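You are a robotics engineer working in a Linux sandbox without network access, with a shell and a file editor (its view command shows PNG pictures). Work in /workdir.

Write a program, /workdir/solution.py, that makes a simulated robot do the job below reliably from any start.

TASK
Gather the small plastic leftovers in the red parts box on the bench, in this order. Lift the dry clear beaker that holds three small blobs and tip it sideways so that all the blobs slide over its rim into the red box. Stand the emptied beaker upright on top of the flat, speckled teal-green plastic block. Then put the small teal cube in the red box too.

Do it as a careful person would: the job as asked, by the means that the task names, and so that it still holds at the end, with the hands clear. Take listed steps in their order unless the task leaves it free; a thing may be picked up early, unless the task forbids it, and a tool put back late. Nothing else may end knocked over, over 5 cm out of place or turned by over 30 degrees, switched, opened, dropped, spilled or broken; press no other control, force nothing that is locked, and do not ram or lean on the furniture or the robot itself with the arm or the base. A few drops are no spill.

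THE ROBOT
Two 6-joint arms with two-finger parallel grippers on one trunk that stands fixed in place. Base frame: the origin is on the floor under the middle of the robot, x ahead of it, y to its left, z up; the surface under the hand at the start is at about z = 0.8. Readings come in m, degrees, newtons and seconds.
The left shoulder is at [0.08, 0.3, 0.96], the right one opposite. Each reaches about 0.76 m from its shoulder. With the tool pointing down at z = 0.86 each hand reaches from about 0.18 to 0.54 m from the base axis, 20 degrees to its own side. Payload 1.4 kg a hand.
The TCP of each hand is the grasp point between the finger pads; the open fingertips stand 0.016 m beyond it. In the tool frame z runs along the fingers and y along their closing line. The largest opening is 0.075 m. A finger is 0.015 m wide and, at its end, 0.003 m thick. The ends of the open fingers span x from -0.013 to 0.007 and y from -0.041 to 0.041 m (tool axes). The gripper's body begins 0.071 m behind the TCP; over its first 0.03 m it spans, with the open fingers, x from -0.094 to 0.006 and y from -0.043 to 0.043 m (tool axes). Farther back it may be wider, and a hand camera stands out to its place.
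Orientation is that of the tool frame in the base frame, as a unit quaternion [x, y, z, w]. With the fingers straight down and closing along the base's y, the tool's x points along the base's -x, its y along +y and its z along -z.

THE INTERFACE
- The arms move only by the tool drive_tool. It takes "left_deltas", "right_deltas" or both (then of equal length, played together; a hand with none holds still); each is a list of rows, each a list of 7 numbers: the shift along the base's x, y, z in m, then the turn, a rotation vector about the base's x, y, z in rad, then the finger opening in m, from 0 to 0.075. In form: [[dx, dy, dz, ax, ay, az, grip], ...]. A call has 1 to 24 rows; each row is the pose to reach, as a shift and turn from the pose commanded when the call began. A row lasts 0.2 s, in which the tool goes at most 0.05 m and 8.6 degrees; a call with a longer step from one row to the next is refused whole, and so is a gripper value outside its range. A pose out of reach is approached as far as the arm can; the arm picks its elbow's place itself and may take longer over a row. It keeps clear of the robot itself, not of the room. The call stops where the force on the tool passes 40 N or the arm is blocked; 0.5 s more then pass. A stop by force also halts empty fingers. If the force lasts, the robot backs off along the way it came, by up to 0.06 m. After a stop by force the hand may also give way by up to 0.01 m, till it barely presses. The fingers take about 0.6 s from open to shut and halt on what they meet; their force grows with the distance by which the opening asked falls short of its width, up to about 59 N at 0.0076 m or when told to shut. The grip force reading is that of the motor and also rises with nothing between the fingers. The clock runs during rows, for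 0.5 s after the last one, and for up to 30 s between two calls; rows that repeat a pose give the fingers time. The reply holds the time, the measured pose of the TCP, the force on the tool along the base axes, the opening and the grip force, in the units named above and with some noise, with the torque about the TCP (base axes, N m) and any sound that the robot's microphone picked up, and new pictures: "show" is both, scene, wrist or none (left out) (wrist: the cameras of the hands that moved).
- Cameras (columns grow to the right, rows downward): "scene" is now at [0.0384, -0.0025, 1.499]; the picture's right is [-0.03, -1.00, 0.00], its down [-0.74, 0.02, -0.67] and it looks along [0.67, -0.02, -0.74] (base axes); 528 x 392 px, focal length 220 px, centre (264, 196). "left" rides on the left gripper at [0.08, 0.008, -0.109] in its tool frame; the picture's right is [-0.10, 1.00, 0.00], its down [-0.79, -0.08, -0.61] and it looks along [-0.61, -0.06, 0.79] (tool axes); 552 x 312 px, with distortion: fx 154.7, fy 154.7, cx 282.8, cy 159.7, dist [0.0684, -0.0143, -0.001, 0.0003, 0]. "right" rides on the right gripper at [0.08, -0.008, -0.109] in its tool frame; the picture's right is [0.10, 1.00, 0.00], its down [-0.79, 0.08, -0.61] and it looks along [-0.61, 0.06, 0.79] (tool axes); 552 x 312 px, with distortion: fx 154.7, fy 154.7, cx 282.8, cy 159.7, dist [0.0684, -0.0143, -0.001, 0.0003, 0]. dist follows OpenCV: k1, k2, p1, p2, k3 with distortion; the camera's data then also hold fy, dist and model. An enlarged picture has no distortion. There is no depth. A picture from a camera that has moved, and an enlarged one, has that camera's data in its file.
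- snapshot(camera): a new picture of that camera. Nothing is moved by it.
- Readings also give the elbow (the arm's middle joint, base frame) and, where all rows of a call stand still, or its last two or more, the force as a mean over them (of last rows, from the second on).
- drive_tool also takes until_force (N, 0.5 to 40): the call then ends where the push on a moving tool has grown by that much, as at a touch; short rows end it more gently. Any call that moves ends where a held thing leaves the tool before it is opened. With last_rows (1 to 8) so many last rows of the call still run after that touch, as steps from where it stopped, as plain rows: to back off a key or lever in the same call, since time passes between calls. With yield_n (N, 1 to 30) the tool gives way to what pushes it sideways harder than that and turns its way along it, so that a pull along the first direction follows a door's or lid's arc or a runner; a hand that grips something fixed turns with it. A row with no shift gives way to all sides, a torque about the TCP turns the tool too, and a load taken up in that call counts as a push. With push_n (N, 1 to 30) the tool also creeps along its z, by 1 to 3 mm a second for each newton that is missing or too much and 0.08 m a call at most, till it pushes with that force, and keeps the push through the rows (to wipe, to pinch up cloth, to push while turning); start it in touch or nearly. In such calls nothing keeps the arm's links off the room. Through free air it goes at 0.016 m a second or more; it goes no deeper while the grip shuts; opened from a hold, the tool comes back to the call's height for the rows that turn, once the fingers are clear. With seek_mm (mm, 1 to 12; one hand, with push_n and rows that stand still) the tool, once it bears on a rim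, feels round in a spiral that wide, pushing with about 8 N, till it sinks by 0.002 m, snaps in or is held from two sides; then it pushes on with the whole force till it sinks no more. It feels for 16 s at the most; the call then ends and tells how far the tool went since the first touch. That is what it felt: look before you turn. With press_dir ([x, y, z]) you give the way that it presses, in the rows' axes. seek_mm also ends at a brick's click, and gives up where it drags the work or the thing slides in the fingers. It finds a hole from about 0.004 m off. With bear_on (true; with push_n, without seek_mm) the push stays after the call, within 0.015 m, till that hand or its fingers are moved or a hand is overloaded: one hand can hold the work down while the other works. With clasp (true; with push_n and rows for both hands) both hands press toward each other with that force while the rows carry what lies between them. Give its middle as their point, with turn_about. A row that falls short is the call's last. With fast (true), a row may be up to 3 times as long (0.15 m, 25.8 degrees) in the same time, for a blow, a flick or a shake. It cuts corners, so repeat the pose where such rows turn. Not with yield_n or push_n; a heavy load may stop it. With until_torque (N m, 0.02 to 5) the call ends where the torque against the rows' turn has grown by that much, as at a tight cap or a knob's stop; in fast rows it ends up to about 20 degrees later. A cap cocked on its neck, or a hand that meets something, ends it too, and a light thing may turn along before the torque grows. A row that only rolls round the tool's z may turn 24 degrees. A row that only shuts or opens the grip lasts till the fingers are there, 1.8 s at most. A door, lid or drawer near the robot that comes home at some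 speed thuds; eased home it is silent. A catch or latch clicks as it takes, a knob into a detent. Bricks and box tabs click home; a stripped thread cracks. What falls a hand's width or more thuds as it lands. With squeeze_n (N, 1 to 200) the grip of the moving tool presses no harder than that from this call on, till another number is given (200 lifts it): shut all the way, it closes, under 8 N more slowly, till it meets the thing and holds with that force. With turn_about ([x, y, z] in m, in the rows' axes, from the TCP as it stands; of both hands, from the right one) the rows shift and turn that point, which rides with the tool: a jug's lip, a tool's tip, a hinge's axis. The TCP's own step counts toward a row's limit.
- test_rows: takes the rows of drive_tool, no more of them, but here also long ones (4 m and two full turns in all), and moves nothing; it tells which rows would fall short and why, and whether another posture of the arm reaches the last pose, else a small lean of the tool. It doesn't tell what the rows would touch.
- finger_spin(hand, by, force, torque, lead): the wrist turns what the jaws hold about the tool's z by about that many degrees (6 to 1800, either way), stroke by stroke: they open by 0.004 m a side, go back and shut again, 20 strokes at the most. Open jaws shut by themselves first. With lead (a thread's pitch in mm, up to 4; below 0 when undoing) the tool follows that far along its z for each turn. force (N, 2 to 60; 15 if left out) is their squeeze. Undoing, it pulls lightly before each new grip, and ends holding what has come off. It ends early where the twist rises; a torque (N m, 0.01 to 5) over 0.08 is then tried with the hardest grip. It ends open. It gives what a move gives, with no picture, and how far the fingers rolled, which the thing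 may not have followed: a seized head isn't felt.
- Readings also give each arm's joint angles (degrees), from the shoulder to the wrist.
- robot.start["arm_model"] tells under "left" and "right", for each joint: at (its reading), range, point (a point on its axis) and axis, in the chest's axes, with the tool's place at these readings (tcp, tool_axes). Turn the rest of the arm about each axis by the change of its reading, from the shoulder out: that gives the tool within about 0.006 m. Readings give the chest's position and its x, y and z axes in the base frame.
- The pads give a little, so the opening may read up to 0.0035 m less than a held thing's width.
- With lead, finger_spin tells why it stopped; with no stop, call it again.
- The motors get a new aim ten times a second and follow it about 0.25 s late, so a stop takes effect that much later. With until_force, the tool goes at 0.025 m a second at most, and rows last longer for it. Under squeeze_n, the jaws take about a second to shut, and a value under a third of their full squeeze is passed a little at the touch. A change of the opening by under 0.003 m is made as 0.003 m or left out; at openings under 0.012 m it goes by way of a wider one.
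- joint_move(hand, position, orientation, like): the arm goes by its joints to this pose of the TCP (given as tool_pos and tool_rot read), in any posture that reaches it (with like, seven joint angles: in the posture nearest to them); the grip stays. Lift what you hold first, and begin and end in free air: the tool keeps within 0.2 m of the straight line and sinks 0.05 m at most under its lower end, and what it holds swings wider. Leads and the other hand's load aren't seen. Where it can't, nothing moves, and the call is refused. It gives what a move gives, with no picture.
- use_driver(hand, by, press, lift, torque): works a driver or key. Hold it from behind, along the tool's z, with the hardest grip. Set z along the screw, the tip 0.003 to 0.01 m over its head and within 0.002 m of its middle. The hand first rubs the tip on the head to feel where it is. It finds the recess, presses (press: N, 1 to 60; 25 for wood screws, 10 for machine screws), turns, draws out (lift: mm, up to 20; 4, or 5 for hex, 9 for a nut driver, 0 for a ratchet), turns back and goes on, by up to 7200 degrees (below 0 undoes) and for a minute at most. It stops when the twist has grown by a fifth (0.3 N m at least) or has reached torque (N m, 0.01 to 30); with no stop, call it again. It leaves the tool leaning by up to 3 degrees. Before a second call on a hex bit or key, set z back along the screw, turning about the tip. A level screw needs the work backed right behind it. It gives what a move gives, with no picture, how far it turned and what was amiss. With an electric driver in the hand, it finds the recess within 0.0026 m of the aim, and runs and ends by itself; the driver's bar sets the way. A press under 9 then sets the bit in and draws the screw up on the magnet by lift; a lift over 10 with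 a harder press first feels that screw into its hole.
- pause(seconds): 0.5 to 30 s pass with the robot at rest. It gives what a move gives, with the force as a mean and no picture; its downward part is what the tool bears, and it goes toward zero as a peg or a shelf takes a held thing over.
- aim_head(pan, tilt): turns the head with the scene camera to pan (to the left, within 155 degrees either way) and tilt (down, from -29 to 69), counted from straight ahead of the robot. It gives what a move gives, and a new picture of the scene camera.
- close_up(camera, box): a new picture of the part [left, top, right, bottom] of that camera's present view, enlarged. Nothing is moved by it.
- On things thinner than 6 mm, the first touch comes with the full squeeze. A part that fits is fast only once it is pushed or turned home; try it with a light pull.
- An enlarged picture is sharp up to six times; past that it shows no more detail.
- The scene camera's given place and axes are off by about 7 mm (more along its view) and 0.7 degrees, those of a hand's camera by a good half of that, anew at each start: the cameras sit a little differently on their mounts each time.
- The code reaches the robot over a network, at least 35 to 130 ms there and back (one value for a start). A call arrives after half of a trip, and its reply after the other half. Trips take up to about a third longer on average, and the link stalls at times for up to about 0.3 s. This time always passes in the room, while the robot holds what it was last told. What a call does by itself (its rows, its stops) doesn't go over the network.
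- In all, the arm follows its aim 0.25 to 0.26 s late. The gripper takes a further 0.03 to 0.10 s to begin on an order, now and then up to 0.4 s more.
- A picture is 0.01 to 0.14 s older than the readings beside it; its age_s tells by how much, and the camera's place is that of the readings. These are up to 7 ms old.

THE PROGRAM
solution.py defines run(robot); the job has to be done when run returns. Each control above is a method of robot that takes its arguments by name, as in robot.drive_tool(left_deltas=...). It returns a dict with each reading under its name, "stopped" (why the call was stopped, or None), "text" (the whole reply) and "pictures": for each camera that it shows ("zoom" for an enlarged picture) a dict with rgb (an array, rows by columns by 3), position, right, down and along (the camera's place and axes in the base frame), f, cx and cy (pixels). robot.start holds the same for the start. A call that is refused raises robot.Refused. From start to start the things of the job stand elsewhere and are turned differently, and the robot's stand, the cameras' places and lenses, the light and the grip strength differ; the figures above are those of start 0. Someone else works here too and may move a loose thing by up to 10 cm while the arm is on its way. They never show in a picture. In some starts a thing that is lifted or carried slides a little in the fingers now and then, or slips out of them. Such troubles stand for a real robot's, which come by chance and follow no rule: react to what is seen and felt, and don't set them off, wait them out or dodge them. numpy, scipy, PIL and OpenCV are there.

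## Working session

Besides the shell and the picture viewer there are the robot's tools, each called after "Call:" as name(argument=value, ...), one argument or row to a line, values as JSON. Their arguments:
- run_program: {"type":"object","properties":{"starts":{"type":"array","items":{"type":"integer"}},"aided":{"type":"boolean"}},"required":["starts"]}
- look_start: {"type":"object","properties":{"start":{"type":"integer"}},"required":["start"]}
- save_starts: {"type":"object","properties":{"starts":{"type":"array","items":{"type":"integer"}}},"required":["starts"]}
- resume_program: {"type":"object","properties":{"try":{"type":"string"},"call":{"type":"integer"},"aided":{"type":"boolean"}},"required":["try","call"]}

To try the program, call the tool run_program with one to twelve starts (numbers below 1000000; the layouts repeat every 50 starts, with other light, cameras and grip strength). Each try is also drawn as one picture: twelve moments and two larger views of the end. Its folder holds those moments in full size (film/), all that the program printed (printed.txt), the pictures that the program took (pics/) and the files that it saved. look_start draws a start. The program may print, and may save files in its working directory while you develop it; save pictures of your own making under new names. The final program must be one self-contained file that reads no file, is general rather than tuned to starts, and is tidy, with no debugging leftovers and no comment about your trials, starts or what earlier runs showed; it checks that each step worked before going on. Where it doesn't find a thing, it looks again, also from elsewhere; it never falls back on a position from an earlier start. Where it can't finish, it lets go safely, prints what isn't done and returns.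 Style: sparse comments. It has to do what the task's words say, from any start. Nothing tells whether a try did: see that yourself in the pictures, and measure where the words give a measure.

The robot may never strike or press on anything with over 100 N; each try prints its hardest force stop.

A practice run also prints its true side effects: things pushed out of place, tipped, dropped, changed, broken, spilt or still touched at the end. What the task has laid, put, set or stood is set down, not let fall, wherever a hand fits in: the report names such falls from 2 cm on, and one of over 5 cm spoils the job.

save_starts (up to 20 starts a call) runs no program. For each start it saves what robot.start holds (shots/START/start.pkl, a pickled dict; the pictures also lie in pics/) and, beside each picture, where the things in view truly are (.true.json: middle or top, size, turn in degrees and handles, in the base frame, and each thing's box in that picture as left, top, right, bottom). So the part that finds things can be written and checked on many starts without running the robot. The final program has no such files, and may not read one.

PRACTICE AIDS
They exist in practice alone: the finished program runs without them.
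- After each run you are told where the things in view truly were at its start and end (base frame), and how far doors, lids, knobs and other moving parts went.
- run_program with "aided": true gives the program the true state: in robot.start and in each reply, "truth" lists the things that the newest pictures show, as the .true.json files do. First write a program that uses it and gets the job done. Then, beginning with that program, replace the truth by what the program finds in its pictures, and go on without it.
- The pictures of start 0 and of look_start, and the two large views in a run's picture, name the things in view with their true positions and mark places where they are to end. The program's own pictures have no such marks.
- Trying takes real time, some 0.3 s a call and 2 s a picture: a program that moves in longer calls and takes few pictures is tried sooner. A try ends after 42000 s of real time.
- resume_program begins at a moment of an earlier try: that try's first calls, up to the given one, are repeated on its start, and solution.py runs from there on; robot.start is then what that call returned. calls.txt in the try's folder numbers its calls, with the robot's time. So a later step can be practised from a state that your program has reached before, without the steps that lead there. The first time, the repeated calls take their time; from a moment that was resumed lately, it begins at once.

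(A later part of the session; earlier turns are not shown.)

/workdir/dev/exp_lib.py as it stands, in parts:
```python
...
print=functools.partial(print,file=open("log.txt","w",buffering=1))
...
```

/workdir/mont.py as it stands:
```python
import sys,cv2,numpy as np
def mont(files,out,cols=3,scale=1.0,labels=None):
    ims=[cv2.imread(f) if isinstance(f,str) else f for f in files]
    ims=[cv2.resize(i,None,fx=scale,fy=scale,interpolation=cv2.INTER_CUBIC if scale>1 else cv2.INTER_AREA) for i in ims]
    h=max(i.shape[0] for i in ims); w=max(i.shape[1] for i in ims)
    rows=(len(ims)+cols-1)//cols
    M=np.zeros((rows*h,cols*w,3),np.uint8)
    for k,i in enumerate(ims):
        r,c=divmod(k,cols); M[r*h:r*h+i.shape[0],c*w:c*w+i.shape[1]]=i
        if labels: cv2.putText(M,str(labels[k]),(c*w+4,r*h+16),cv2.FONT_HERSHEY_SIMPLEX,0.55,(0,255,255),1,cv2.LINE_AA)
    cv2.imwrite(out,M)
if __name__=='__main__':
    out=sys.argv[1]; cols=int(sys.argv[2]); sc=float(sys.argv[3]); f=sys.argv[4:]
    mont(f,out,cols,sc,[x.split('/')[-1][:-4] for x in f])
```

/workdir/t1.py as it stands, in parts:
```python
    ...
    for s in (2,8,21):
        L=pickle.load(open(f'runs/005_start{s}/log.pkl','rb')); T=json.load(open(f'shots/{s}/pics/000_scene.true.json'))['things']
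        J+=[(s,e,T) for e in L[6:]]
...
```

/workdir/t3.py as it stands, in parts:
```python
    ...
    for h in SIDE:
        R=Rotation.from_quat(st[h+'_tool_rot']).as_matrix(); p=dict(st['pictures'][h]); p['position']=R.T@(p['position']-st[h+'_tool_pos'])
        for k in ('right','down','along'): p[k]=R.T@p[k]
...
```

View /workdir/v/a.png

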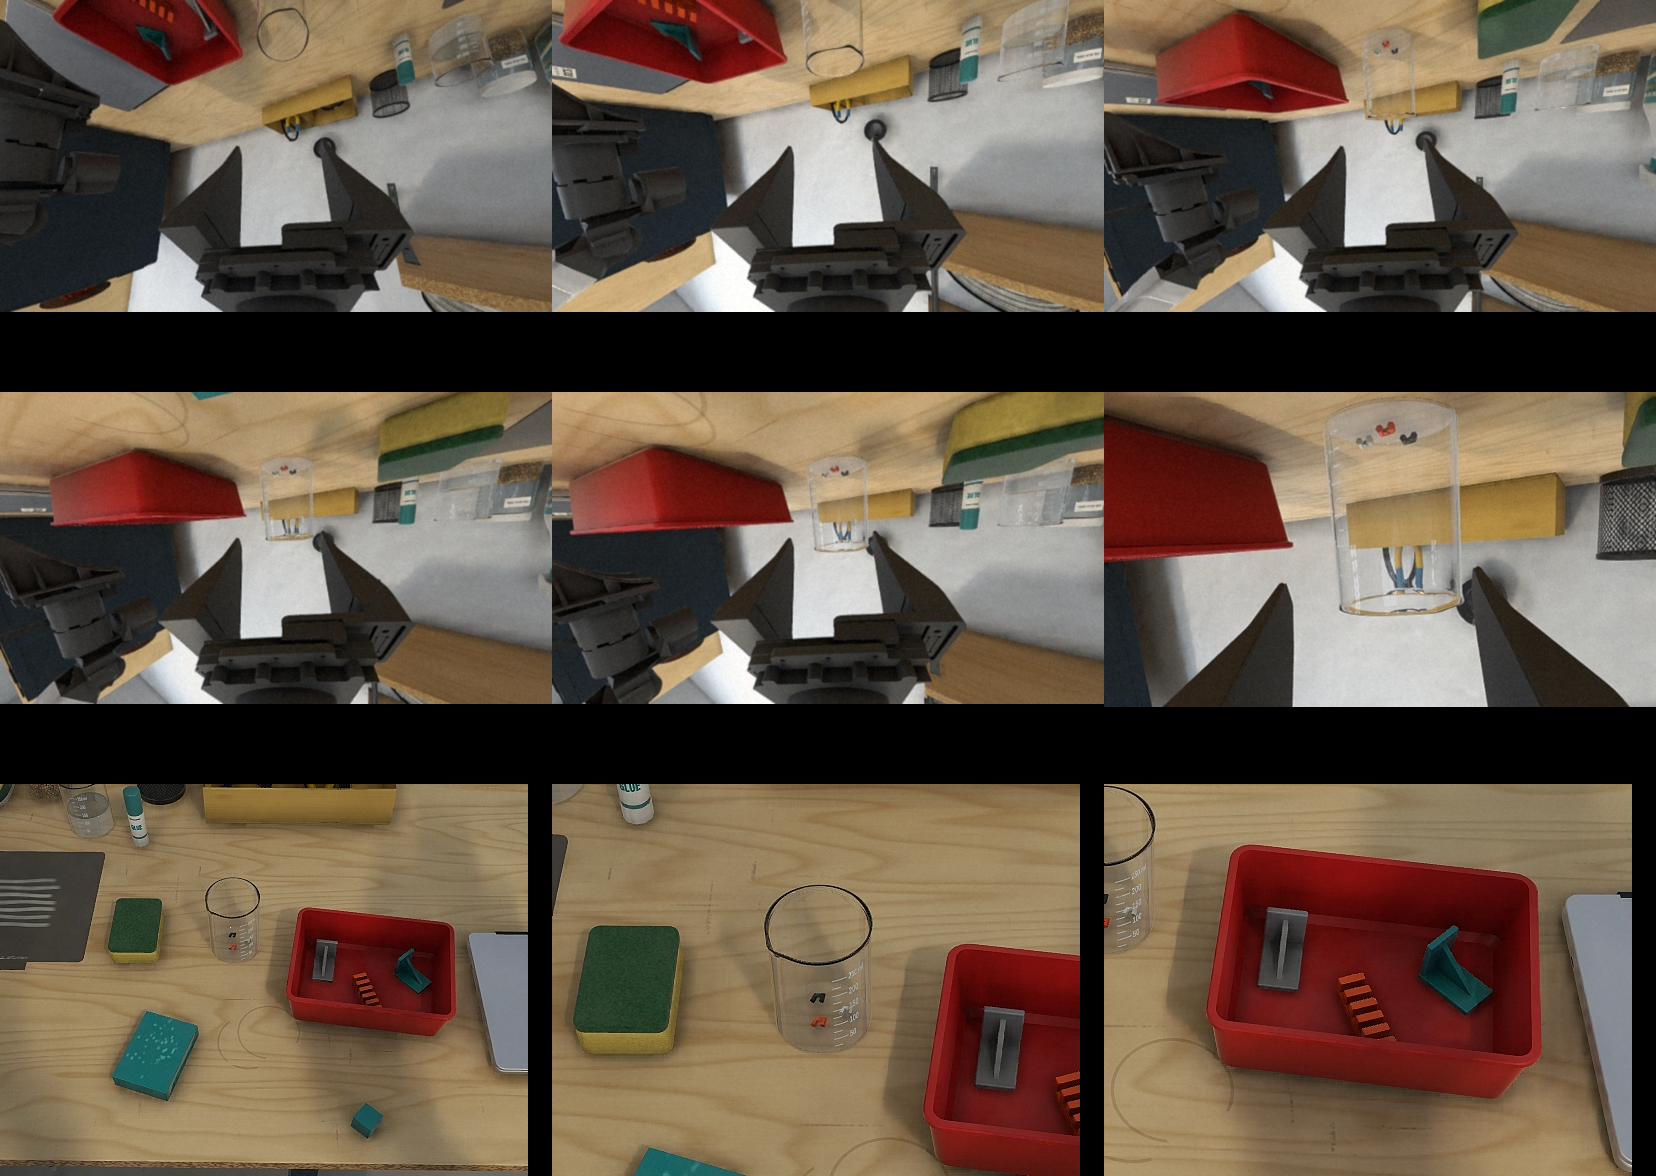

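```bash
mkdir -p /workdir/src && cd /workdir && cat > src/a_kin.py <<'E'
"""Pours the blobs from the beaker into the red box, stands the beaker on the block and puts the cube in the box."""
import cv2
import numpy as np
from scipy.spatial.transform import Rotation

UP = np.array([0.0, 0.0, 1.0])
BENCH = 0.8
SIDE = {"left": 1.0, "right": -1.0}
UPPER, FORE, FORE_BEND, WRIST = 0.264, 0.2522, np.radians(13.76), 0.074
WRIST_TO_TCP = np.array([0.0441, 0.0, 0.1664])
JOINT_LO = np.array([-148.0, -88.0, 13.76, -88.0, 2.0, -118.0])
JOINT_HI = np.array([173.0, 118.0, 175.0, 88.0, 178.0, 118.0])
OPEN = 0.075


# ---------------------------------------------------------------- geometry

def turn(vector):
    """Rotation matrices of rotation vectors in degrees."""
    v = np.radians(np.asarray(vector, float))
    return Rotation.from_rotvec(v.reshape(-1, 3)).as_matrix().reshape(v.shape[:-1] + (3, 3))


def turn_between(first, second):
    """Rotation vectors in degrees that take the first frames to the second."""
    R = second @ np.swapaxes(first, -1, -2)
    return np.degrees(Rotation.from_matrix(R.reshape(-1, 3, 3)).as_rotvec()).reshape(R.shape[:-1])


def heading(deg):
    a = np.radians(deg)
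    return np.stack([np.cos(a), np.sin(a), 0 * a], -1)


def azimuth(v):
    return np.degrees(np.arctan2(v[..., 1], v[..., 0]))


def length(v):
    return np.linalg.norm(v, axis=-1)


def apply(R, v):
    return (R @ np.asarray(v)[..., None])[..., 0]


def combinations(*axes):
    return [g.ravel() for g in np.meshgrid(*[np.asarray(a, float) for a in axes], indexing="ij")]


def tool_frame(yaw, pitch):
    """The fingers point toward yaw, pitch degrees under the horizon, and close along a level line."""
    return turn(np.multiply.outer(yaw, UP)) @ turn(np.multiply.outer(90.0 + np.asarray(pitch), [0, 1, 0]))


def shoulder(hand):
    return np.array([0.06, 0.3 * SIDE[hand], 0.96])


def joints(hand, p, R):
    s = SIDE[hand]
    w = p - R @ WRIST_TO_TCP - shoulder(hand)
    out = heading(azimuth(w))
    z = R[..., 2]
    pitch = (np.arctan2((z * out).sum(-1), z[..., 2]) + 0.5) % (2 * np.pi) - 0.5
    yaw = np.arcsin(np.clip((z * np.cross(UP, out)).sum(-1), -1, 1))
    x0 = out * np.cos(pitch)[..., None] - UP * np.sin(pitch)[..., None]
    roll = np.arctan2(-(R[..., 1] * x0).sum(-1), (R[..., 0] * x0).sum(-1))
    r = length(w[..., :2]) - 0.02 - WRIST * np.sin(pitch)
    h = w[..., 2] - WRIST * np.cos(pitch)
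    bend = np.arccos(np.clip((r * r + h * h - UPPER ** 2 - FORE ** 2) / (2 * UPPER * FORE), -1, 1))
    lift = np.arctan2(r, h) - np.arctan2(FORE * np.sin(bend), UPPER + FORE * np.cos(bend))
    elbow = bend + FORE_BEND
    swing = -s * np.radians(azimuth(w))
    return np.degrees(np.stack([swing, lift, elbow, pitch - lift - elbow, np.pi / 2 + s * yaw, -s * roll], -1))


def links(hand, q):
    """Places of the elbow and of the two wrist joints."""
    out = heading(-SIDE[hand] * q[..., 0])
    slopes = np.radians(np.cumsum(q[..., 1:4], -1)) - [0, FORE_BEND, 0]
    steps = out[..., None, :] * np.sin(slopes)[..., None] + UP * np.cos(slopes)[..., None]
    return (shoulder(hand) + 0.02 * out)[..., None, :] + np.cumsum(steps * [[UPPER], [FORE], [WRIST]], -2)


def forward(hand, q):
    s = SIDE[hand]
    R = (tool_frame(-s * q[..., 0], q[..., 1:4].sum(-1) - 90)
         @ turn(np.multiply.outer(s * (90 - q[..., 4]), [1, 0, 0])) @ turn(np.multiply.outer(-s * q[..., 5], UP)))
    return links(hand, q)[..., 2, :] + R @ WRIST_TO_TCP, R


def rounded(sx, sy, r, z):
    corner = r * heading(np.arange(0, 91, 22.5)) + [sx / 2 - r, sy / 2 - r, z]
    half = np.concatenate([corner, corner[::-1] * [-1, 1, 1]])
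    return np.concatenate([half, half * [-1, -1, 1]])


def cuboid(sx, sy, h):
    return np.array([[x * sx / 2, y * sy / 2, z] for z in (0, h) for x in (-1, 1) for y in (-1, 1)])


def placed(points, pose):
    return points @ turn(pose[2] * UP).T + [pose[0], pose[1], BENCH]


def unplaced(points, pose):
    return (points - [pose[0], pose[1], BENCH]) @ turn(pose[2] * UP)


SIZE = {"box": (0.156, 0.206, 0.06), "block": (0.1, 0.07, 0.022), "cube": (0.025, 0.025, 0.025)}
SHAPE = {
    "box": np.concatenate([rounded(0.156, 0.206, 0.015, 0.06), rounded(0.156, 0.206, 0.015, 0.056),
                           cuboid(0.129, 0.179, 0)[:4]]),
    "block": cuboid(*SIZE["block"]),
    "cube": cuboid(*SIZE["cube"]),
}
BOX_FLOOR = 0.003
RADIUS, RIM_RADIUS, RIM = 0.035, 0.0347, 0.094
THINGS = ("box", "block", "cube", "beaker")
FINGER_EDGES = np.array([
    [[-0.047, 0.0395, -0.030], [-0.012, 0.0386, 0.016]],
    [[0.005, 0.0401, 0.016], [0.005, 0.045, -0.0114]],
    [[0.005, 0.045, -0.0114], [0.005, 0.0636, -0.056]],
])
E
cat > src/b_vision.py <<'E'


# ---------------------------------------------------------------- pictures

def sample(image, uv):
    at = np.nan_to_num(uv, nan=-9.0).astype(np.float32).reshape(-1, uv.shape[-2], 2) - 0.5
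    out = cv2.remap(image, at, None, cv2.INTER_LINEAR, borderMode=cv2.BORDER_CONSTANT, borderValue=(np.nan,) * 4)
    return out.reshape(uv.shape[:-1] + image.shape[2:])


def grid(middle, half, step):
    """A level square of points; rows run along x and columns along y."""
    s = np.arange(-half, half + step / 2, step)
    return np.stack(np.broadcast_arrays(s[:, None], s[None], 0.0), -1) + middle


class View:
    """An undistorted picture with its colour maps; position and axes are corrected as the estimate improves."""

    def __init__(self, picture, camera, tool=None):
        self.camera, self.tool = camera, tool
        self.f, self.centre = picture["f"], np.array([picture["cx"], picture["cy"]])
        self.position = np.array(picture["position"], float)
        self.axes = np.stack([picture[k] for k in ("right", "down", "along")], 1).astype(float)
        self.given = self.position, self.axes
        rgb = np.asarray(picture["rgb"], np.float32)
        if picture.get("dist") is not None:
            K = np.array([[self.f, 0, self.centre[0] - 0.5], [0, picture["fy"], self.centre[1] - 0.5], [0, 0, 1]])
            u, v = cv2.initUndistortRectifyMap(K, np.asarray(picture["dist"], float), None, K, rgb.shape[1::-1],
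                                               cv2.CV_32FC1)
            rgb = sample(rgb, np.dstack([u, v]) + 0.5)
        self.rgb = rgb
        smooth = cv2.GaussianBlur(rgb, (0, 0), 0.7)
        self.chroma = smooth / (smooth.sum(-1, keepdims=True) + 12.0)
        r, g, b = cv2.split(self.chroma)
        teal = (np.minimum(g, b + 0.03) - r + 0.04) / 0.3
        self.score = {"box": np.clip((r - g - 0.06) / 0.39, 0, 1), "block": np.clip(teal, 0, 1),
                      "cube": np.clip(teal, 0, 1), "fingers": np.clip(1.4 - smooth.max(-1) / 116, 0, 1)}
        self.grey = np.log(smooth.mean(-1) + 8)
        self.wood = ((r - b > 0.07) & (r - g > 0.025) & (r - g < 0.16) & (smooth[..., 0] > 55)).astype(np.float32)

    def depth(self, points):
        return (points - self.position) @ self.axes[:, 2]

    def project(self, points):
        d = (points - self.position) @ self.axes
        return self.centre + self.f * d[..., :2] / np.maximum(d[..., 2:], 1e-3)

    def on_plane(self, uv, z):
        ray = self.axes @ np.append((uv - self.centre) / self.f, 1.0)
        return self.position + ray * (z - self.position[2]) / min(ray[2], -1e-3)

    def at(self, image, points):
        return sample(image, self.project(points))

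    def normals(self, points, tangents):
        t = self.project(points + 1e-4 * tangents) - self.project(points)
        return np.stack([t[:, 1], -t[:, 0]], 1) / (length(t)[:, None] + 1e-12)

    def outline(self, name, pose):
        """Points on the thing's silhouette, in its own frame, and their outward normals in the picture."""
        corners = SHAPE[name]
        uv = self.project(placed(corners, pose))
        hull = cv2.convexHull(uv.astype(np.float32), returnPoints=False)[:, 0]
        points, normals = [np.zeros((0, 3))], [np.zeros((0, 2))]
        if self.depth(placed(corners, pose)).min() > 0.02:
            gap = max(4.0, cv2.arcLength(uv[hull].astype(np.float32), True) / 120)
            for i, j in zip(hull, np.roll(hull, -1)):
                edge = uv[j] - uv[i]
                count = int(round(length(edge) / gap))
                under_lip = abs(corners[i, 2] - corners[j, 2]) > 0.04
                if count and not under_lip:
                    t = (np.arange(count)[:, None] + 0.5) / count
                    normal = np.array([edge[1], -edge[0]]) / length(edge)
                    points.append(corners[i] * (1 - t) + corners[j] * t)
                    normals.append(np.tile(normal * np.sign(normal @ (uv[i] - uv[hull].mean(0))), (count, 1)))
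        return np.concatenate(points), np.concatenate(normals)

    def edges(self, name, uv, normals, reach):
        """How far along each normal the thing's colour ends; nan where it shows no edge."""
        s = np.arange(-reach - 2, reach + 2.01, 0.5)
        score = sample(self.score[name], uv[:, None] + s[:, None] * normals[:, None])
        fall = np.nan_to_num(score[:, :-4] - score[:, 4:])
        best = (fall * (1 - 0.4 * (s[2:-2] / (reach + 1)) ** 2)).argmax(1)
        offset = np.where(fall[np.arange(len(uv)), best] > 0.2, s[2:-2][best], np.nan)
        for _ in range(2):
            colours = sample(self.rgb, uv[:, None] + (offset[:, None] + np.arange(-3, 3.01, 0.5))[..., None]
                             * normals[:, None])
            colours = colours - colours[:, -2:].mean(1, keepdims=True)
            inner = colours[:, :2].mean(1, keepdims=True)
            share = (colours * inner).sum(-1) / ((inner ** 2).sum(-1) + 1e-3)
            shift = 0.5 * share[:, 1:-1].sum(1) - 2.75
            offset = np.where(np.abs(shift) < 2.5, offset + shift, np.nan)
        return offset

    def ridges(self, uv, normals, reach, width):
        """How far along each normal a thin dark line lies; nan where there is none."""
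        side = int(round(4 * width))
        s = np.arange(-int(4 * reach) - side, int(4 * reach) + side + 1) / 4
        grey = sample(self.grey, uv[:, None] + s[:, None] * normals[:, None])
        dip = np.nan_to_num(np.minimum(grey[:, :-2 * side], grey[:, 2 * side:]) - grey[:, side:-side])
        return np.where(dip.max(1) > 0.08, s[side:-side][dip.argmax(1)], np.nan)

    def dark_lines(self, points):
        grey = self.at(self.grey, points)
        filled = np.nan_to_num(grey, nan=0.0)
        return np.where(np.isnan(grey), 0, cv2.morphologyEx(filled, cv2.MORPH_BLACKHAT, np.ones((7, 7), np.uint8)))


def within_reach(p):
    return p[0] > 0.15 and min(length((p - shoulder(hand))[:2]) for hand in SIDE) < 0.78


def in_box(p, box, margin=0.0):
    local = unplaced(np.array([p[0], p[1], BENCH]), box)
    return bool(np.all(np.abs(local[:2]) < np.array(SIZE["box"][:2]) / 2 + margin))


def centroid(polygon):
    m = cv2.moments(polygon)
    return np.array([m["m10"], m["m01"]]) / max(m["m00"], 1e-6)


def find_solids(view, name):
    """Poses at which the thing's silhouette covers a patch of its colour, with the overlap, best first."""
    mask = (np.nan_to_num(view.score[name]) > 0.72).astype(np.uint8)
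    mask = cv2.morphologyEx(mask, cv2.MORPH_OPEN, np.ones((3, 3), np.uint8))
    height, found = BENCH + SIZE[name][2] / 2, []
    for contour in cv2.findContours(mask, cv2.RETR_EXTERNAL, cv2.CHAIN_APPROX_SIMPLE)[0]:
        corners = (contour[:, 0, None] + [[0, 0], [0, 1], [1, 0], [1, 1]]).reshape(-1, 2)
        patch = cv2.convexHull(corners.astype(np.float32))
        middle = view.on_plane(centroid(patch), height)
        if cv2.contourArea(contour) < 25 or not within_reach(middle):
            continue
        fits = []
        for yaw in np.arange(0.0, 180.0, 5.0):
            pose = np.array([middle[0], middle[1], yaw])
            for _ in range(3):
                shape = cv2.convexHull(view.project(placed(SHAPE[name], pose)).astype(np.float32))
                pose[:2] += (middle - view.on_plane(centroid(shape), height))[:2]
            common = cv2.intersectConvexConvex(patch, shape)[0]
            fits.append((common / (cv2.contourArea(patch) + cv2.contourArea(shape) - common), pose))
        found.append(max(fits, key=lambda fit: fit[0]))
    return sorted((fit for fit in found if fit[0] > 0.7), key=lambda fit: -fit[0])


def find_rims(view, middle, half, height):
    """Middles of the dark rings of the beaker's size at this height, with their strength, best first."""
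    step = 0.001
    points = grid([middle[0], middle[1], height], half, step)
    dark = cv2.dilate(np.minimum(view.dark_lines(points), 0.45), np.ones((2, 2), np.uint8))
    ring = grid(np.zeros(3), 0.038, step)
    on_ring = np.abs(length(ring) - RIM_RADIUS) < step
    arcs = [on_ring & (azimuth(ring) % 360 // 30 == k) for k in range(12)]
    arcs = np.sort([cv2.filter2D(dark, -1, arc / arc.sum(), borderType=cv2.BORDER_CONSTANT) for arc in arcs], 0)
    strength = arcs[2:8].mean(0) - cv2.blur(dark, (51, 51))
    peaks = (strength == cv2.dilate(strength, np.ones((41, 41), np.uint8))) & (strength > 0.06)
    return sorted(zip(strength[peaks], points[peaks]), key=lambda rim: -rim[0])


def blob_area(view, foot):
    """Area in mm2 of small orange or dark spots on the bottom of a beaker that stands at foot."""
    points = grid(foot + 0.006 * UP, 0.04, 0.0005)
    r, g, _ = cv2.split(np.nan_to_num(view.at(view.chroma, points)))
    spot = cv2.getStructuringElement(cv2.MORPH_ELLIPSE, (29, 29))
    orange = cv2.morphologyEx(r - g, cv2.MORPH_TOPHAT, spot) > 0.12
    dark = cv2.morphologyEx(np.nan_to_num(view.at(view.grey, points)), cv2.MORPH_BLACKHAT, spot) > 0.5
    inside = length((points - foot)[..., :2]) < 0.031
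    return 0.25 * np.sum((orange | dark) & inside)


def find_spout(view, beaker):
    angles = np.arange(0.0, 360.0, 3.0)
    radii = np.arange(0.029, 0.0451, 0.0005)
    dark = view.dark_lines(placed(heading(angles)[:, None] * radii[:, None] + RIM * UP, [*beaker[:2], 0.0]))
    dark = np.minimum(dark, 0.5)
    bulge = dark[:, (radii > 0.0368) & (radii < 0.0405)].mean(1) - 0.5 * dark[:, np.abs(radii - 0.034) < 0.001].mean(1)
    near, wide = [sum(np.roll(bulge, k) for k in range(-n, n + 1)) / (2 * n + 1) for n in (2, 8)]
    return angles[np.argmax(near - wide)]
E
cat > src/c_belief.py <<'E'


# ---------------------------------------------------------------- estimation

JOINT_SD = [0.7, 1.7, 1.7, 2.7, 1.7, 2.7]
MOUNT_SD = [0.35] * 3 + [0.003] * 3
LOCAL_SD = [0.3] * 3 + [0.002] * 3
FOUND_SD = [0.02, 0.02, 10.0]
PRIOR_SD = {"scene": [0.5] * 3 + [0.006] * 3, "blur": [0.4], **{name: FOUND_SD for name in THINGS},
            **{f"{hand} {part}": sd for hand in SIDE
               for part, sd in (("joints", JOINT_SD), ("mount", MOUNT_SD), ("local", LOCAL_SD))}}


class Belief:
    """Gaussian estimate of the things' poses and of how far the cameras and hands are from their readings.

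    A hand's error is a set of joint offsets plus a local remainder that fades as the arm moves on.
    """

    def __init__(self):
        ends = np.cumsum([len(sd) for sd in PRIOR_SD.values()])
        self.index = {key: np.arange(end - len(sd), end) for (key, sd), end in zip(PRIOR_SD.items(), ends)}
        self.x = np.zeros(ends[-1])
        self.P = np.diag(np.concatenate(list(PRIOR_SD.values())) ** 2)
        self.posture = {}

    def __getitem__(self, key):
        return self.x[self.index[key]]

    def fade(self, key, kept):
        i = self.index[key]
        self.x[i] *= kept
        self.P[i] *= kept
        self.P[:, i] *= kept
        self.P[i, i] += (1 - kept ** 2) * np.square(PRIOR_SD[key])

    def restart(self, key, value):
        self.fade(key, 0.0)
        self.x[self.index[key]] = value

    def loosen(self, name, sd):
        i = self.index[name]
        self.P[i, i] += np.square([sd, sd, 300 * sd])

    def true_pose(self, hand, p, R):
        local = self[hand + " local"]
        p, R = forward(hand, joints(hand, p, R) + self[hand + " joints"])
        return p + local[3:], turn(local[:3]) @ R

    def read_joints(self, hand, p, R):
        local = self[hand + " local"]
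        return joints(hand, p - local[3:], turn(-local[:3]) @ R) - self[hand + " joints"]

    def aim(self, view):
        """Corrects the view's camera; returns the true pose of its hand."""
        position, axes = view.given
        if view.camera == "scene":
            view.position, view.axes = position + self["scene"][3:], turn(self["scene"][:3]) @ axes
            return None
        (p0, R0), mount = view.tool, self[view.camera + " mount"]
        p, R = self.true_pose(view.camera, p0, R0)
        view.position, view.axes = p + R @ (R0.T @ (position - p0) + mount[3:]), R @ turn(mount[:3]) @ R0.T @ axes
        return p, R

    def pixels(self, view, marks):
        tool = self.aim(view)
        return np.concatenate([view.project(tool[0] + points @ tool[1].T if name == "fingers"
                                            else placed(points, self[name])) for name, points, *_ in marks])

    def jacobian(self, view, marks):
        camera = ["scene"] if view.camera == "scene" else [f"{view.camera} {k}" for k in ("joints", "mount", "local")]
        uv = self.pixels(view, marks)
        J = np.zeros(uv.shape + self.x.shape)
        for key in camera + [mark[0] for mark in marks if mark[0] in THINGS]:
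            for i, sd in zip(self.index[key], PRIOR_SD[key]):
                self.x[i] += 1e-3 * sd
                J[..., i] = (self.pixels(view, marks) - uv) / (1e-3 * sd)
                self.x[i] -= 1e-3 * sd
        self.aim(view)
        return uv, J

    def marks(self, view, names):
        """For each thing in the picture: its name, points on its contours and their normals."""
        tool, marks = self.aim(view), []
        for name in names:
            if name == "fingers":
                t = np.linspace(0.12, 0.92, 7)[:, None, None]
                points = (FINGER_EDGES[:, 0] * (1 - t) + FINGER_EDGES[:, 1] * t).reshape(-1, 3)
                tangents = np.tile(FINGER_EDGES[:, 1] - FINGER_EDGES[:, 0], (len(t), 1))
                points, tangents = np.r_[points, points * [1, -1, 1]], np.r_[-tangents, tangents * [1, -1, 1]]
                world = tool[0] + points @ tool[1].T
                normals = view.normals(world, -tangents @ tool[1].T)
            elif name == "beaker":
                radial = heading(np.arange(25.0, 336.0, 7.5))
                points = RIM_RADIUS * radial + RIM * UP
                world = placed(points, self[name])
                normals = view.normals(world, np.cross(UP, radial) @ turn(self[name][2] * UP).T)
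            else:
                points, normals = view.outline(name, self[name])
                world = placed(points, self[name])
            if len(points):
                shown = np.isfinite(view.at(view.grey, world))
                if shown.sum() >= 4:
                    marks.append((name, points[shown], normals[shown], view.f / np.median(view.depth(world[shown]))))
        return marks

    def offsets(self, view, mark, reach):
        name, _, normals, scale = mark
        uv = self.pixels(view, [mark])
        if name == "beaker":
            return view.ridges(uv, normals, reach, 1.2 + 0.001 * scale)
        return view.edges(name, uv, normals, reach)

    def search(self, view, names):
        """Moves the estimate to the sample of its own spread that lays the silhouettes best on their colours."""
        marks = self.marks(view, [name for name in names if name in SHAPE])
        if not marks:
            return
        uv, J = self.jacobian(view, marks)
        L = np.linalg.cholesky(self.P)
        basis, size, ways = np.linalg.svd((J @ L).reshape(-1, len(L)), full_matrices=False)
        if size[0] < 2 * np.sqrt(len(uv)):
            return
        ends = np.cumsum([0] + [len(mark[1]) for mark in marks])
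        rng, mean, spread = np.random.default_rng(0), np.zeros(6), 1.5 * np.eye(6)
        for blur in (4.0, 3.0, 2.0, 1.5):
            z = rng.multivariate_normal(mean, spread, 2000)
            moved = uv + (z @ (basis[:, :6] * size[:6]).T).reshape(len(z), -1, 2)
            gain = -0.3 * (z ** 2).sum(1)
            for (name, _, normals, _), a, b in zip(marks, ends, ends[1:]):
                score = cv2.GaussianBlur(view.score[name], (0, 0), blur)
                inner, outer = [sample(score, moved[:, a:b] + k * blur * normals) for k in (-1.5, 1.5)]
                gain += np.nansum(inner - outer, 1)
            best = z[np.argsort(-gain)[:40]]
            mean, spread = best.mean(0), 1.5 * np.cov(best.T)
        self.x = self.x + L @ (mean @ ways[:6])

    def absorb(self, view, names):
        """Updates the estimate with the contours of these things in the view."""
        self.fade("blur", 0.0)
        if view.camera != "scene":
            q = joints(view.camera, *view.tool)
            self.fade(view.camera + " local", np.exp(-0.05 - length(q - self.posture.get(view.camera, q)) / 60))
            self.posture[view.camera] = q
        prior, prior_weight = self.x.copy(), np.linalg.inv(self.P)
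        self.search(view, names)
        weight = prior_weight
        for reach in (10, 7, 5, 4, 3, 2, 2):
            marks = [mark for mark in self.marks(view, names) if mark[0] != "beaker" or reach <= 5]
            if not marks:
                continue
            uv, J = self.jacobian(view, marks)
            J = np.einsum("pk,pkn->pn", np.concatenate([mark[2] for mark in marks]), J)
            blur = np.concatenate([np.full(len(mark[1]), mark[0] != "beaker") for mark in marks])
            J[:, self.index["blur"][0]] = blur
            offsets = [self.offsets(view, mark, reach) for mark in marks]
            sd = np.concatenate([np.full(len(o), np.hypot(0.3, 0.0003 * mark[3])) for o, mark in zip(offsets, marks)])
            share = np.concatenate([np.isfinite(o) / (1 + np.isfinite(o).sum() / 25) for o in offsets])
            miss, step = np.nan_to_num(np.concatenate(offsets)) - blur * self["blur"], np.zeros(len(prior))
            for tolerance in np.linspace(reach / 2, reach / 6, 4):
                w = share / sd ** 2 / (1 + ((miss - J @ step) / np.maximum(1.5 * sd, tolerance)) ** 2)
                weight = prior_weight + (J.T * w) @ J
                step = np.linalg.solve(weight, J.T @ (w * miss) - prior_weight @ (self.x - prior))
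            self.x = self.x + step
        P = np.linalg.inv(weight)
        self.P = (P + P.T) / 2
        self.aim(view)

    def agreement(self, view, names):
        """For each thing in view: the share of its contour that is confirmed, and the share that shows bare bench."""
        shares = {}
        for mark in self.marks(view, names):
            name, points, normals, scale = mark
            confirmed = np.abs(self.offsets(view, mark, 3)) < 1.0 + 0.0008 * scale
            inner = self.pixels(view, [mark]) - (2 + 0.002 * scale) * normals
            bare = sample(view.wood, inner) > 0.5 if name in SHAPE else np.zeros(1)
            shares[name] = confirmed.mean(), bare.mean(), len(points)
        return shares
E
cat > lib.py <<'E'
import glob,pickle,json,sys,os,time
for f in sorted(glob.glob('/workdir/src/[a-y]_*.py')): exec(compile(open(f).read(),f,'exec'))
from mont import mont
np.set_printoptions(precision=4,suppress=True,linewidth=200)
TN={'box':'red parts box','block':'printed block','cube':'test cube','beaker':'lab beaker'}
def truth(T):
    D={t['name']:t for t in T}
    return {k:np.array([*D[v]['centre'][:2],D[v]['yaw']+(180 if k=='beaker' else 0)]) for k,v in TN.items() if v in D}
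def shot_truth(s): return truth(json.load(open(f'/workdir/shots/{s%50}/pics/000_scene.true.json'))['things'])
def bgr(v,S=1): return cv2.resize(np.nan_to_num(v.rgb[:,:,::-1]).astype(np.uint8),None,fx=S,fy=S,interpolation=cv2.INTER_CUBIC)
def dots(im,uv,S,col=(0,255,0),r=1):
    for u in uv*S:
        if np.isfinite(u).all() and np.abs(u).max()<5000: cv2.circle(im,(int(u[0]),int(u[1])),r,col,-1)
def show(b,v,names,S=1):
    im=bgr(v,S)
    for m in b.marks(v,names):
        uv=b.pixels(v,[m]); o=b.offsets(v,m,3); ok=np.abs(o)<1+0.0008*m[3]
        dots(im,uv[ok],S); dots(im,uv[~ok],S,(255,0,255))
    return im
def tool(r,h): return np.array(r[h+'_tool_pos']),Rotation.from_quat(r[h+'_tool_rot']).as_matrix()
def perr(e,t,n):
    m={'box':180,'block':180,'cube':90,'beaker':360}[n]
    return np.round([*((e[:2]-t[:2])*1000),(e[2]-t[2]+m/2)%m-m/2],1)
E
cat > t5.py <<'E'
from lib import *
for s in (2,8,21):
    L=pickle.load(open(f'runs/005_start{s}/log.pkl','rb')); T=shot_truth(s)
    t0=time.time()
    b=Belief(); v=View(L[1]['pic'],'scene')
    for n in SHAPE:
        F=find_solids(v,n); print(n,[(round(f[0],2),np.round(f[1],3)) for f in F]); 
        if n=='cube': F=[f for f in F if not in_box(f[1],b['box'])]
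        b.restart(n,F[0][1])
    R=find_rims(v,[0.55,0.0],0.4,BENCH+RIM); print([(round(r[0],2),np.round(r[1][:2],3),blob_area(v,r[1]-RIM*UP)) for r in R])
    b.restart('beaker',[*R[0][1][:2],0]); b.absorb(v,THINGS); print(time.time()-t0)
    print({n:perr(b[n],T[n],n) for n in THINGS})
    for i in (2,3,4,5):
        v=View(L[i]['pic'],'scene'); b.absorb(v,THINGS)
        if i==2: b.x[b.index['beaker'][2]]=find_spout(v,b['beaker'])
    print({n:perr(b[n],T[n],n) for n in THINGS},b['scene'])
    ims=[]
    for l in L[6::5]:
        h='left' if l['pic']['position'][1]>l['read']['right_tool_pos'][1]+0.2 and np.linalg.norm(l['pic']['position']-l['read']['left_tool_pos'])<0.15 else 'right'
        v=View(l['pic'],h,tool(l['read'],h)); t0=time.time(); b.absorb(v,THINGS+('fingers',))
        print(h,round(time.time()-t0,2),{k:tuple(np.round(a,2)) for k,a in b.agreement(v,THINGS+('fingers',)).items()}.__repr__().replace('np.float64',''),np.round(b[h+' joints'],1),np.round(b[h+' local']*[1,1,1,1e3,1e3,1e3],1))
        ims.append(show(b,v,THINGS+('fingers',)))
    print({n:perr(b[n],T[n],n) for n in THINGS},b['scene'],b['left mount'])
    if s==2: mont(ims[:9],'v/a.png',3)
E
export OMP_NUM_THREADS=1 OPENBLAS_NUM_THREADS=1; python t5.py 2>&1 | cut -c1-260
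```

```text
box [(0.98, array([  0.529,  -0.138, 170.   ]))]
block [(0.87, array([  0.422,   0.134, 165.   ]))]
cube []
Traceback (most recent call last):
  File "/workdir/t5.py", line 9, in <module>
    b.restart(n,F[0][1])
                ~^^^
IndexError: list index out of range
```

View /workdir/v/a.png

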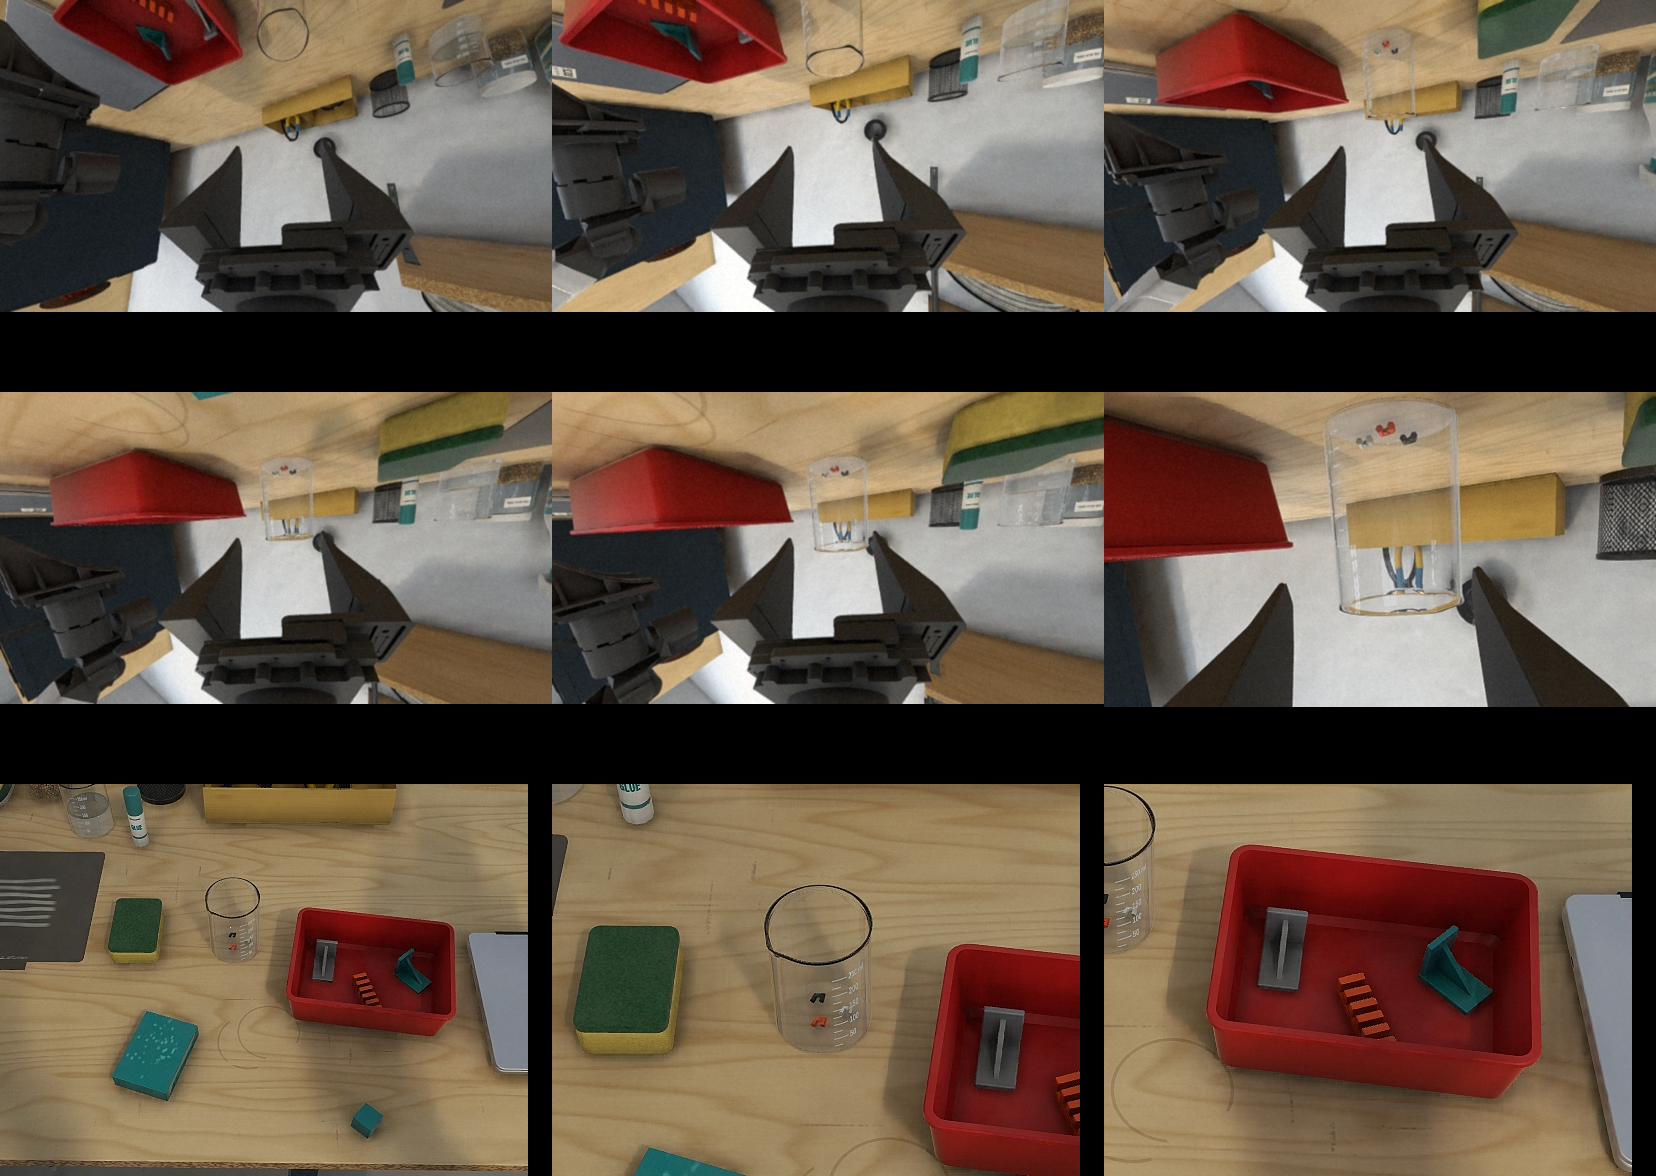

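```bash
cd /workdir && cat > t6.py <<'E'
from lib import *
A={k:[] for k in ('block','cube','sponge','box','wood')}
for s in range(40):
    st=pickle.load(open(f'shots/{s}/start.pkl','rb')); v=View(st['pictures']['scene'],'scene')
    th=json.load(open(f'shots/{s}/pics/000_scene.true.json'))['things']; T=truth(th)
    sp=[t for t in th if t['name']=='sponge'][0]['centre']
    for k,P,r in (('block',[*T['block'][:2],.822],.02),('cube',[*T['cube'][:2],.815],.012),('sponge',[*sp[:2],.832],.012),('box',[*T['box'][:2],.83],.06),('wood',[.5,0,.8],.25)):
        c=v.at(v.chroma,grid(np.array(P),r,r/10)).reshape(-1,3)
        if k=='cube': c=c[np.argsort(c[:,0])[:100]]
        A[k].append(np.nanmedian(c,0))
for k,a in A.items():
    a=np.array(a); r,g,b=a.T; teal=(np.minimum(g,b+.03)-r+.04)/.3
    print(k,a.mean(0),a.std(0)); print('  teal',np.round(np.percentile(teal,[0,10,50,90,100]),2),'r-g',np.round(np.percentile(r-g,[0,10,50,90,100]),2),'r-b',np.round(np.percentile(r-b,[0,10,50,90,100]),2),'b-r',np.round(np.percentile(b-r,[0,10,50,90,100]),2),'g-b',np.round(np.percentile(g-b,[0,10,50,90,100]),2))
E
python t6.py
```

```text
block [0.186  0.3901 0.3847] [0.0158 0.0082 0.0151]
  teal [0.42 0.78 0.83 0.85 0.89] r-g [-0.23 -0.22 -0.21 -0.2  -0.08] r-b [-0.26 -0.22 -0.2  -0.17 -0.06] b-r [0.06 0.17 0.2  0.22 0.26] g-b [-0.03 -0.01  0.01  0.03  0.04]
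cube [0.1442 0.4085 0.4031] [0.0149 0.0102 0.0146]
  teal [0.72 0.92 1.03 1.09 1.14] r-g [-0.3  -0.29 -0.27 -0.24 -0.2 ] r-b [-0.3  -0.29 -0.26 -0.23 -0.15] b-r [0.15 0.23 0.26 0.29 0.3 ] g-b [-0.04 -0.02  0.01  0.02  0.05]
sponge [0.2525 0.4093 0.2694] [0.013  0.0052 0.0123]
  teal [0.14 0.19 0.28 0.37 0.54] r-g [-0.21 -0.17 -0.15 -0.14 -0.13] r-b [-0.09 -0.04 -0.01  0.01  0.03] b-r [-0.03 -0.01  0.01  0.04  0.09] g-b [0.12 0.12 0.14 0.16 0.17]
box [0.6424 0.153  0.134 ] [0.0183 0.0083 0.0117]
  teal [-1.68 -1.58 -1.5  -1.42 -1.28] r-g [0.42 0.47 0.49 0.51 0.54] r-b [0.42 0.48 0.51 0.54 0.56] b-r [-0.56 -0.54 -0.51 -0.48 -0.42] g-b [0.   0.01 0.02 0.03 0.03]
wood [0.3932 0.3343 0.2443] [0.0132 0.0046 0.0115]
  teal [-0.43 -0.37 -0.27 -0.17 -0.02] r-g [0.01 0.04 0.06 0.07 0.09] r-b [0.08 0.12 0.15 0.18 0.2 ] b-r [-0.2  -0.18 -0.15 -0.12 -0.08] g-b [0.07 0.07 0.09 0.1  0.11]
```

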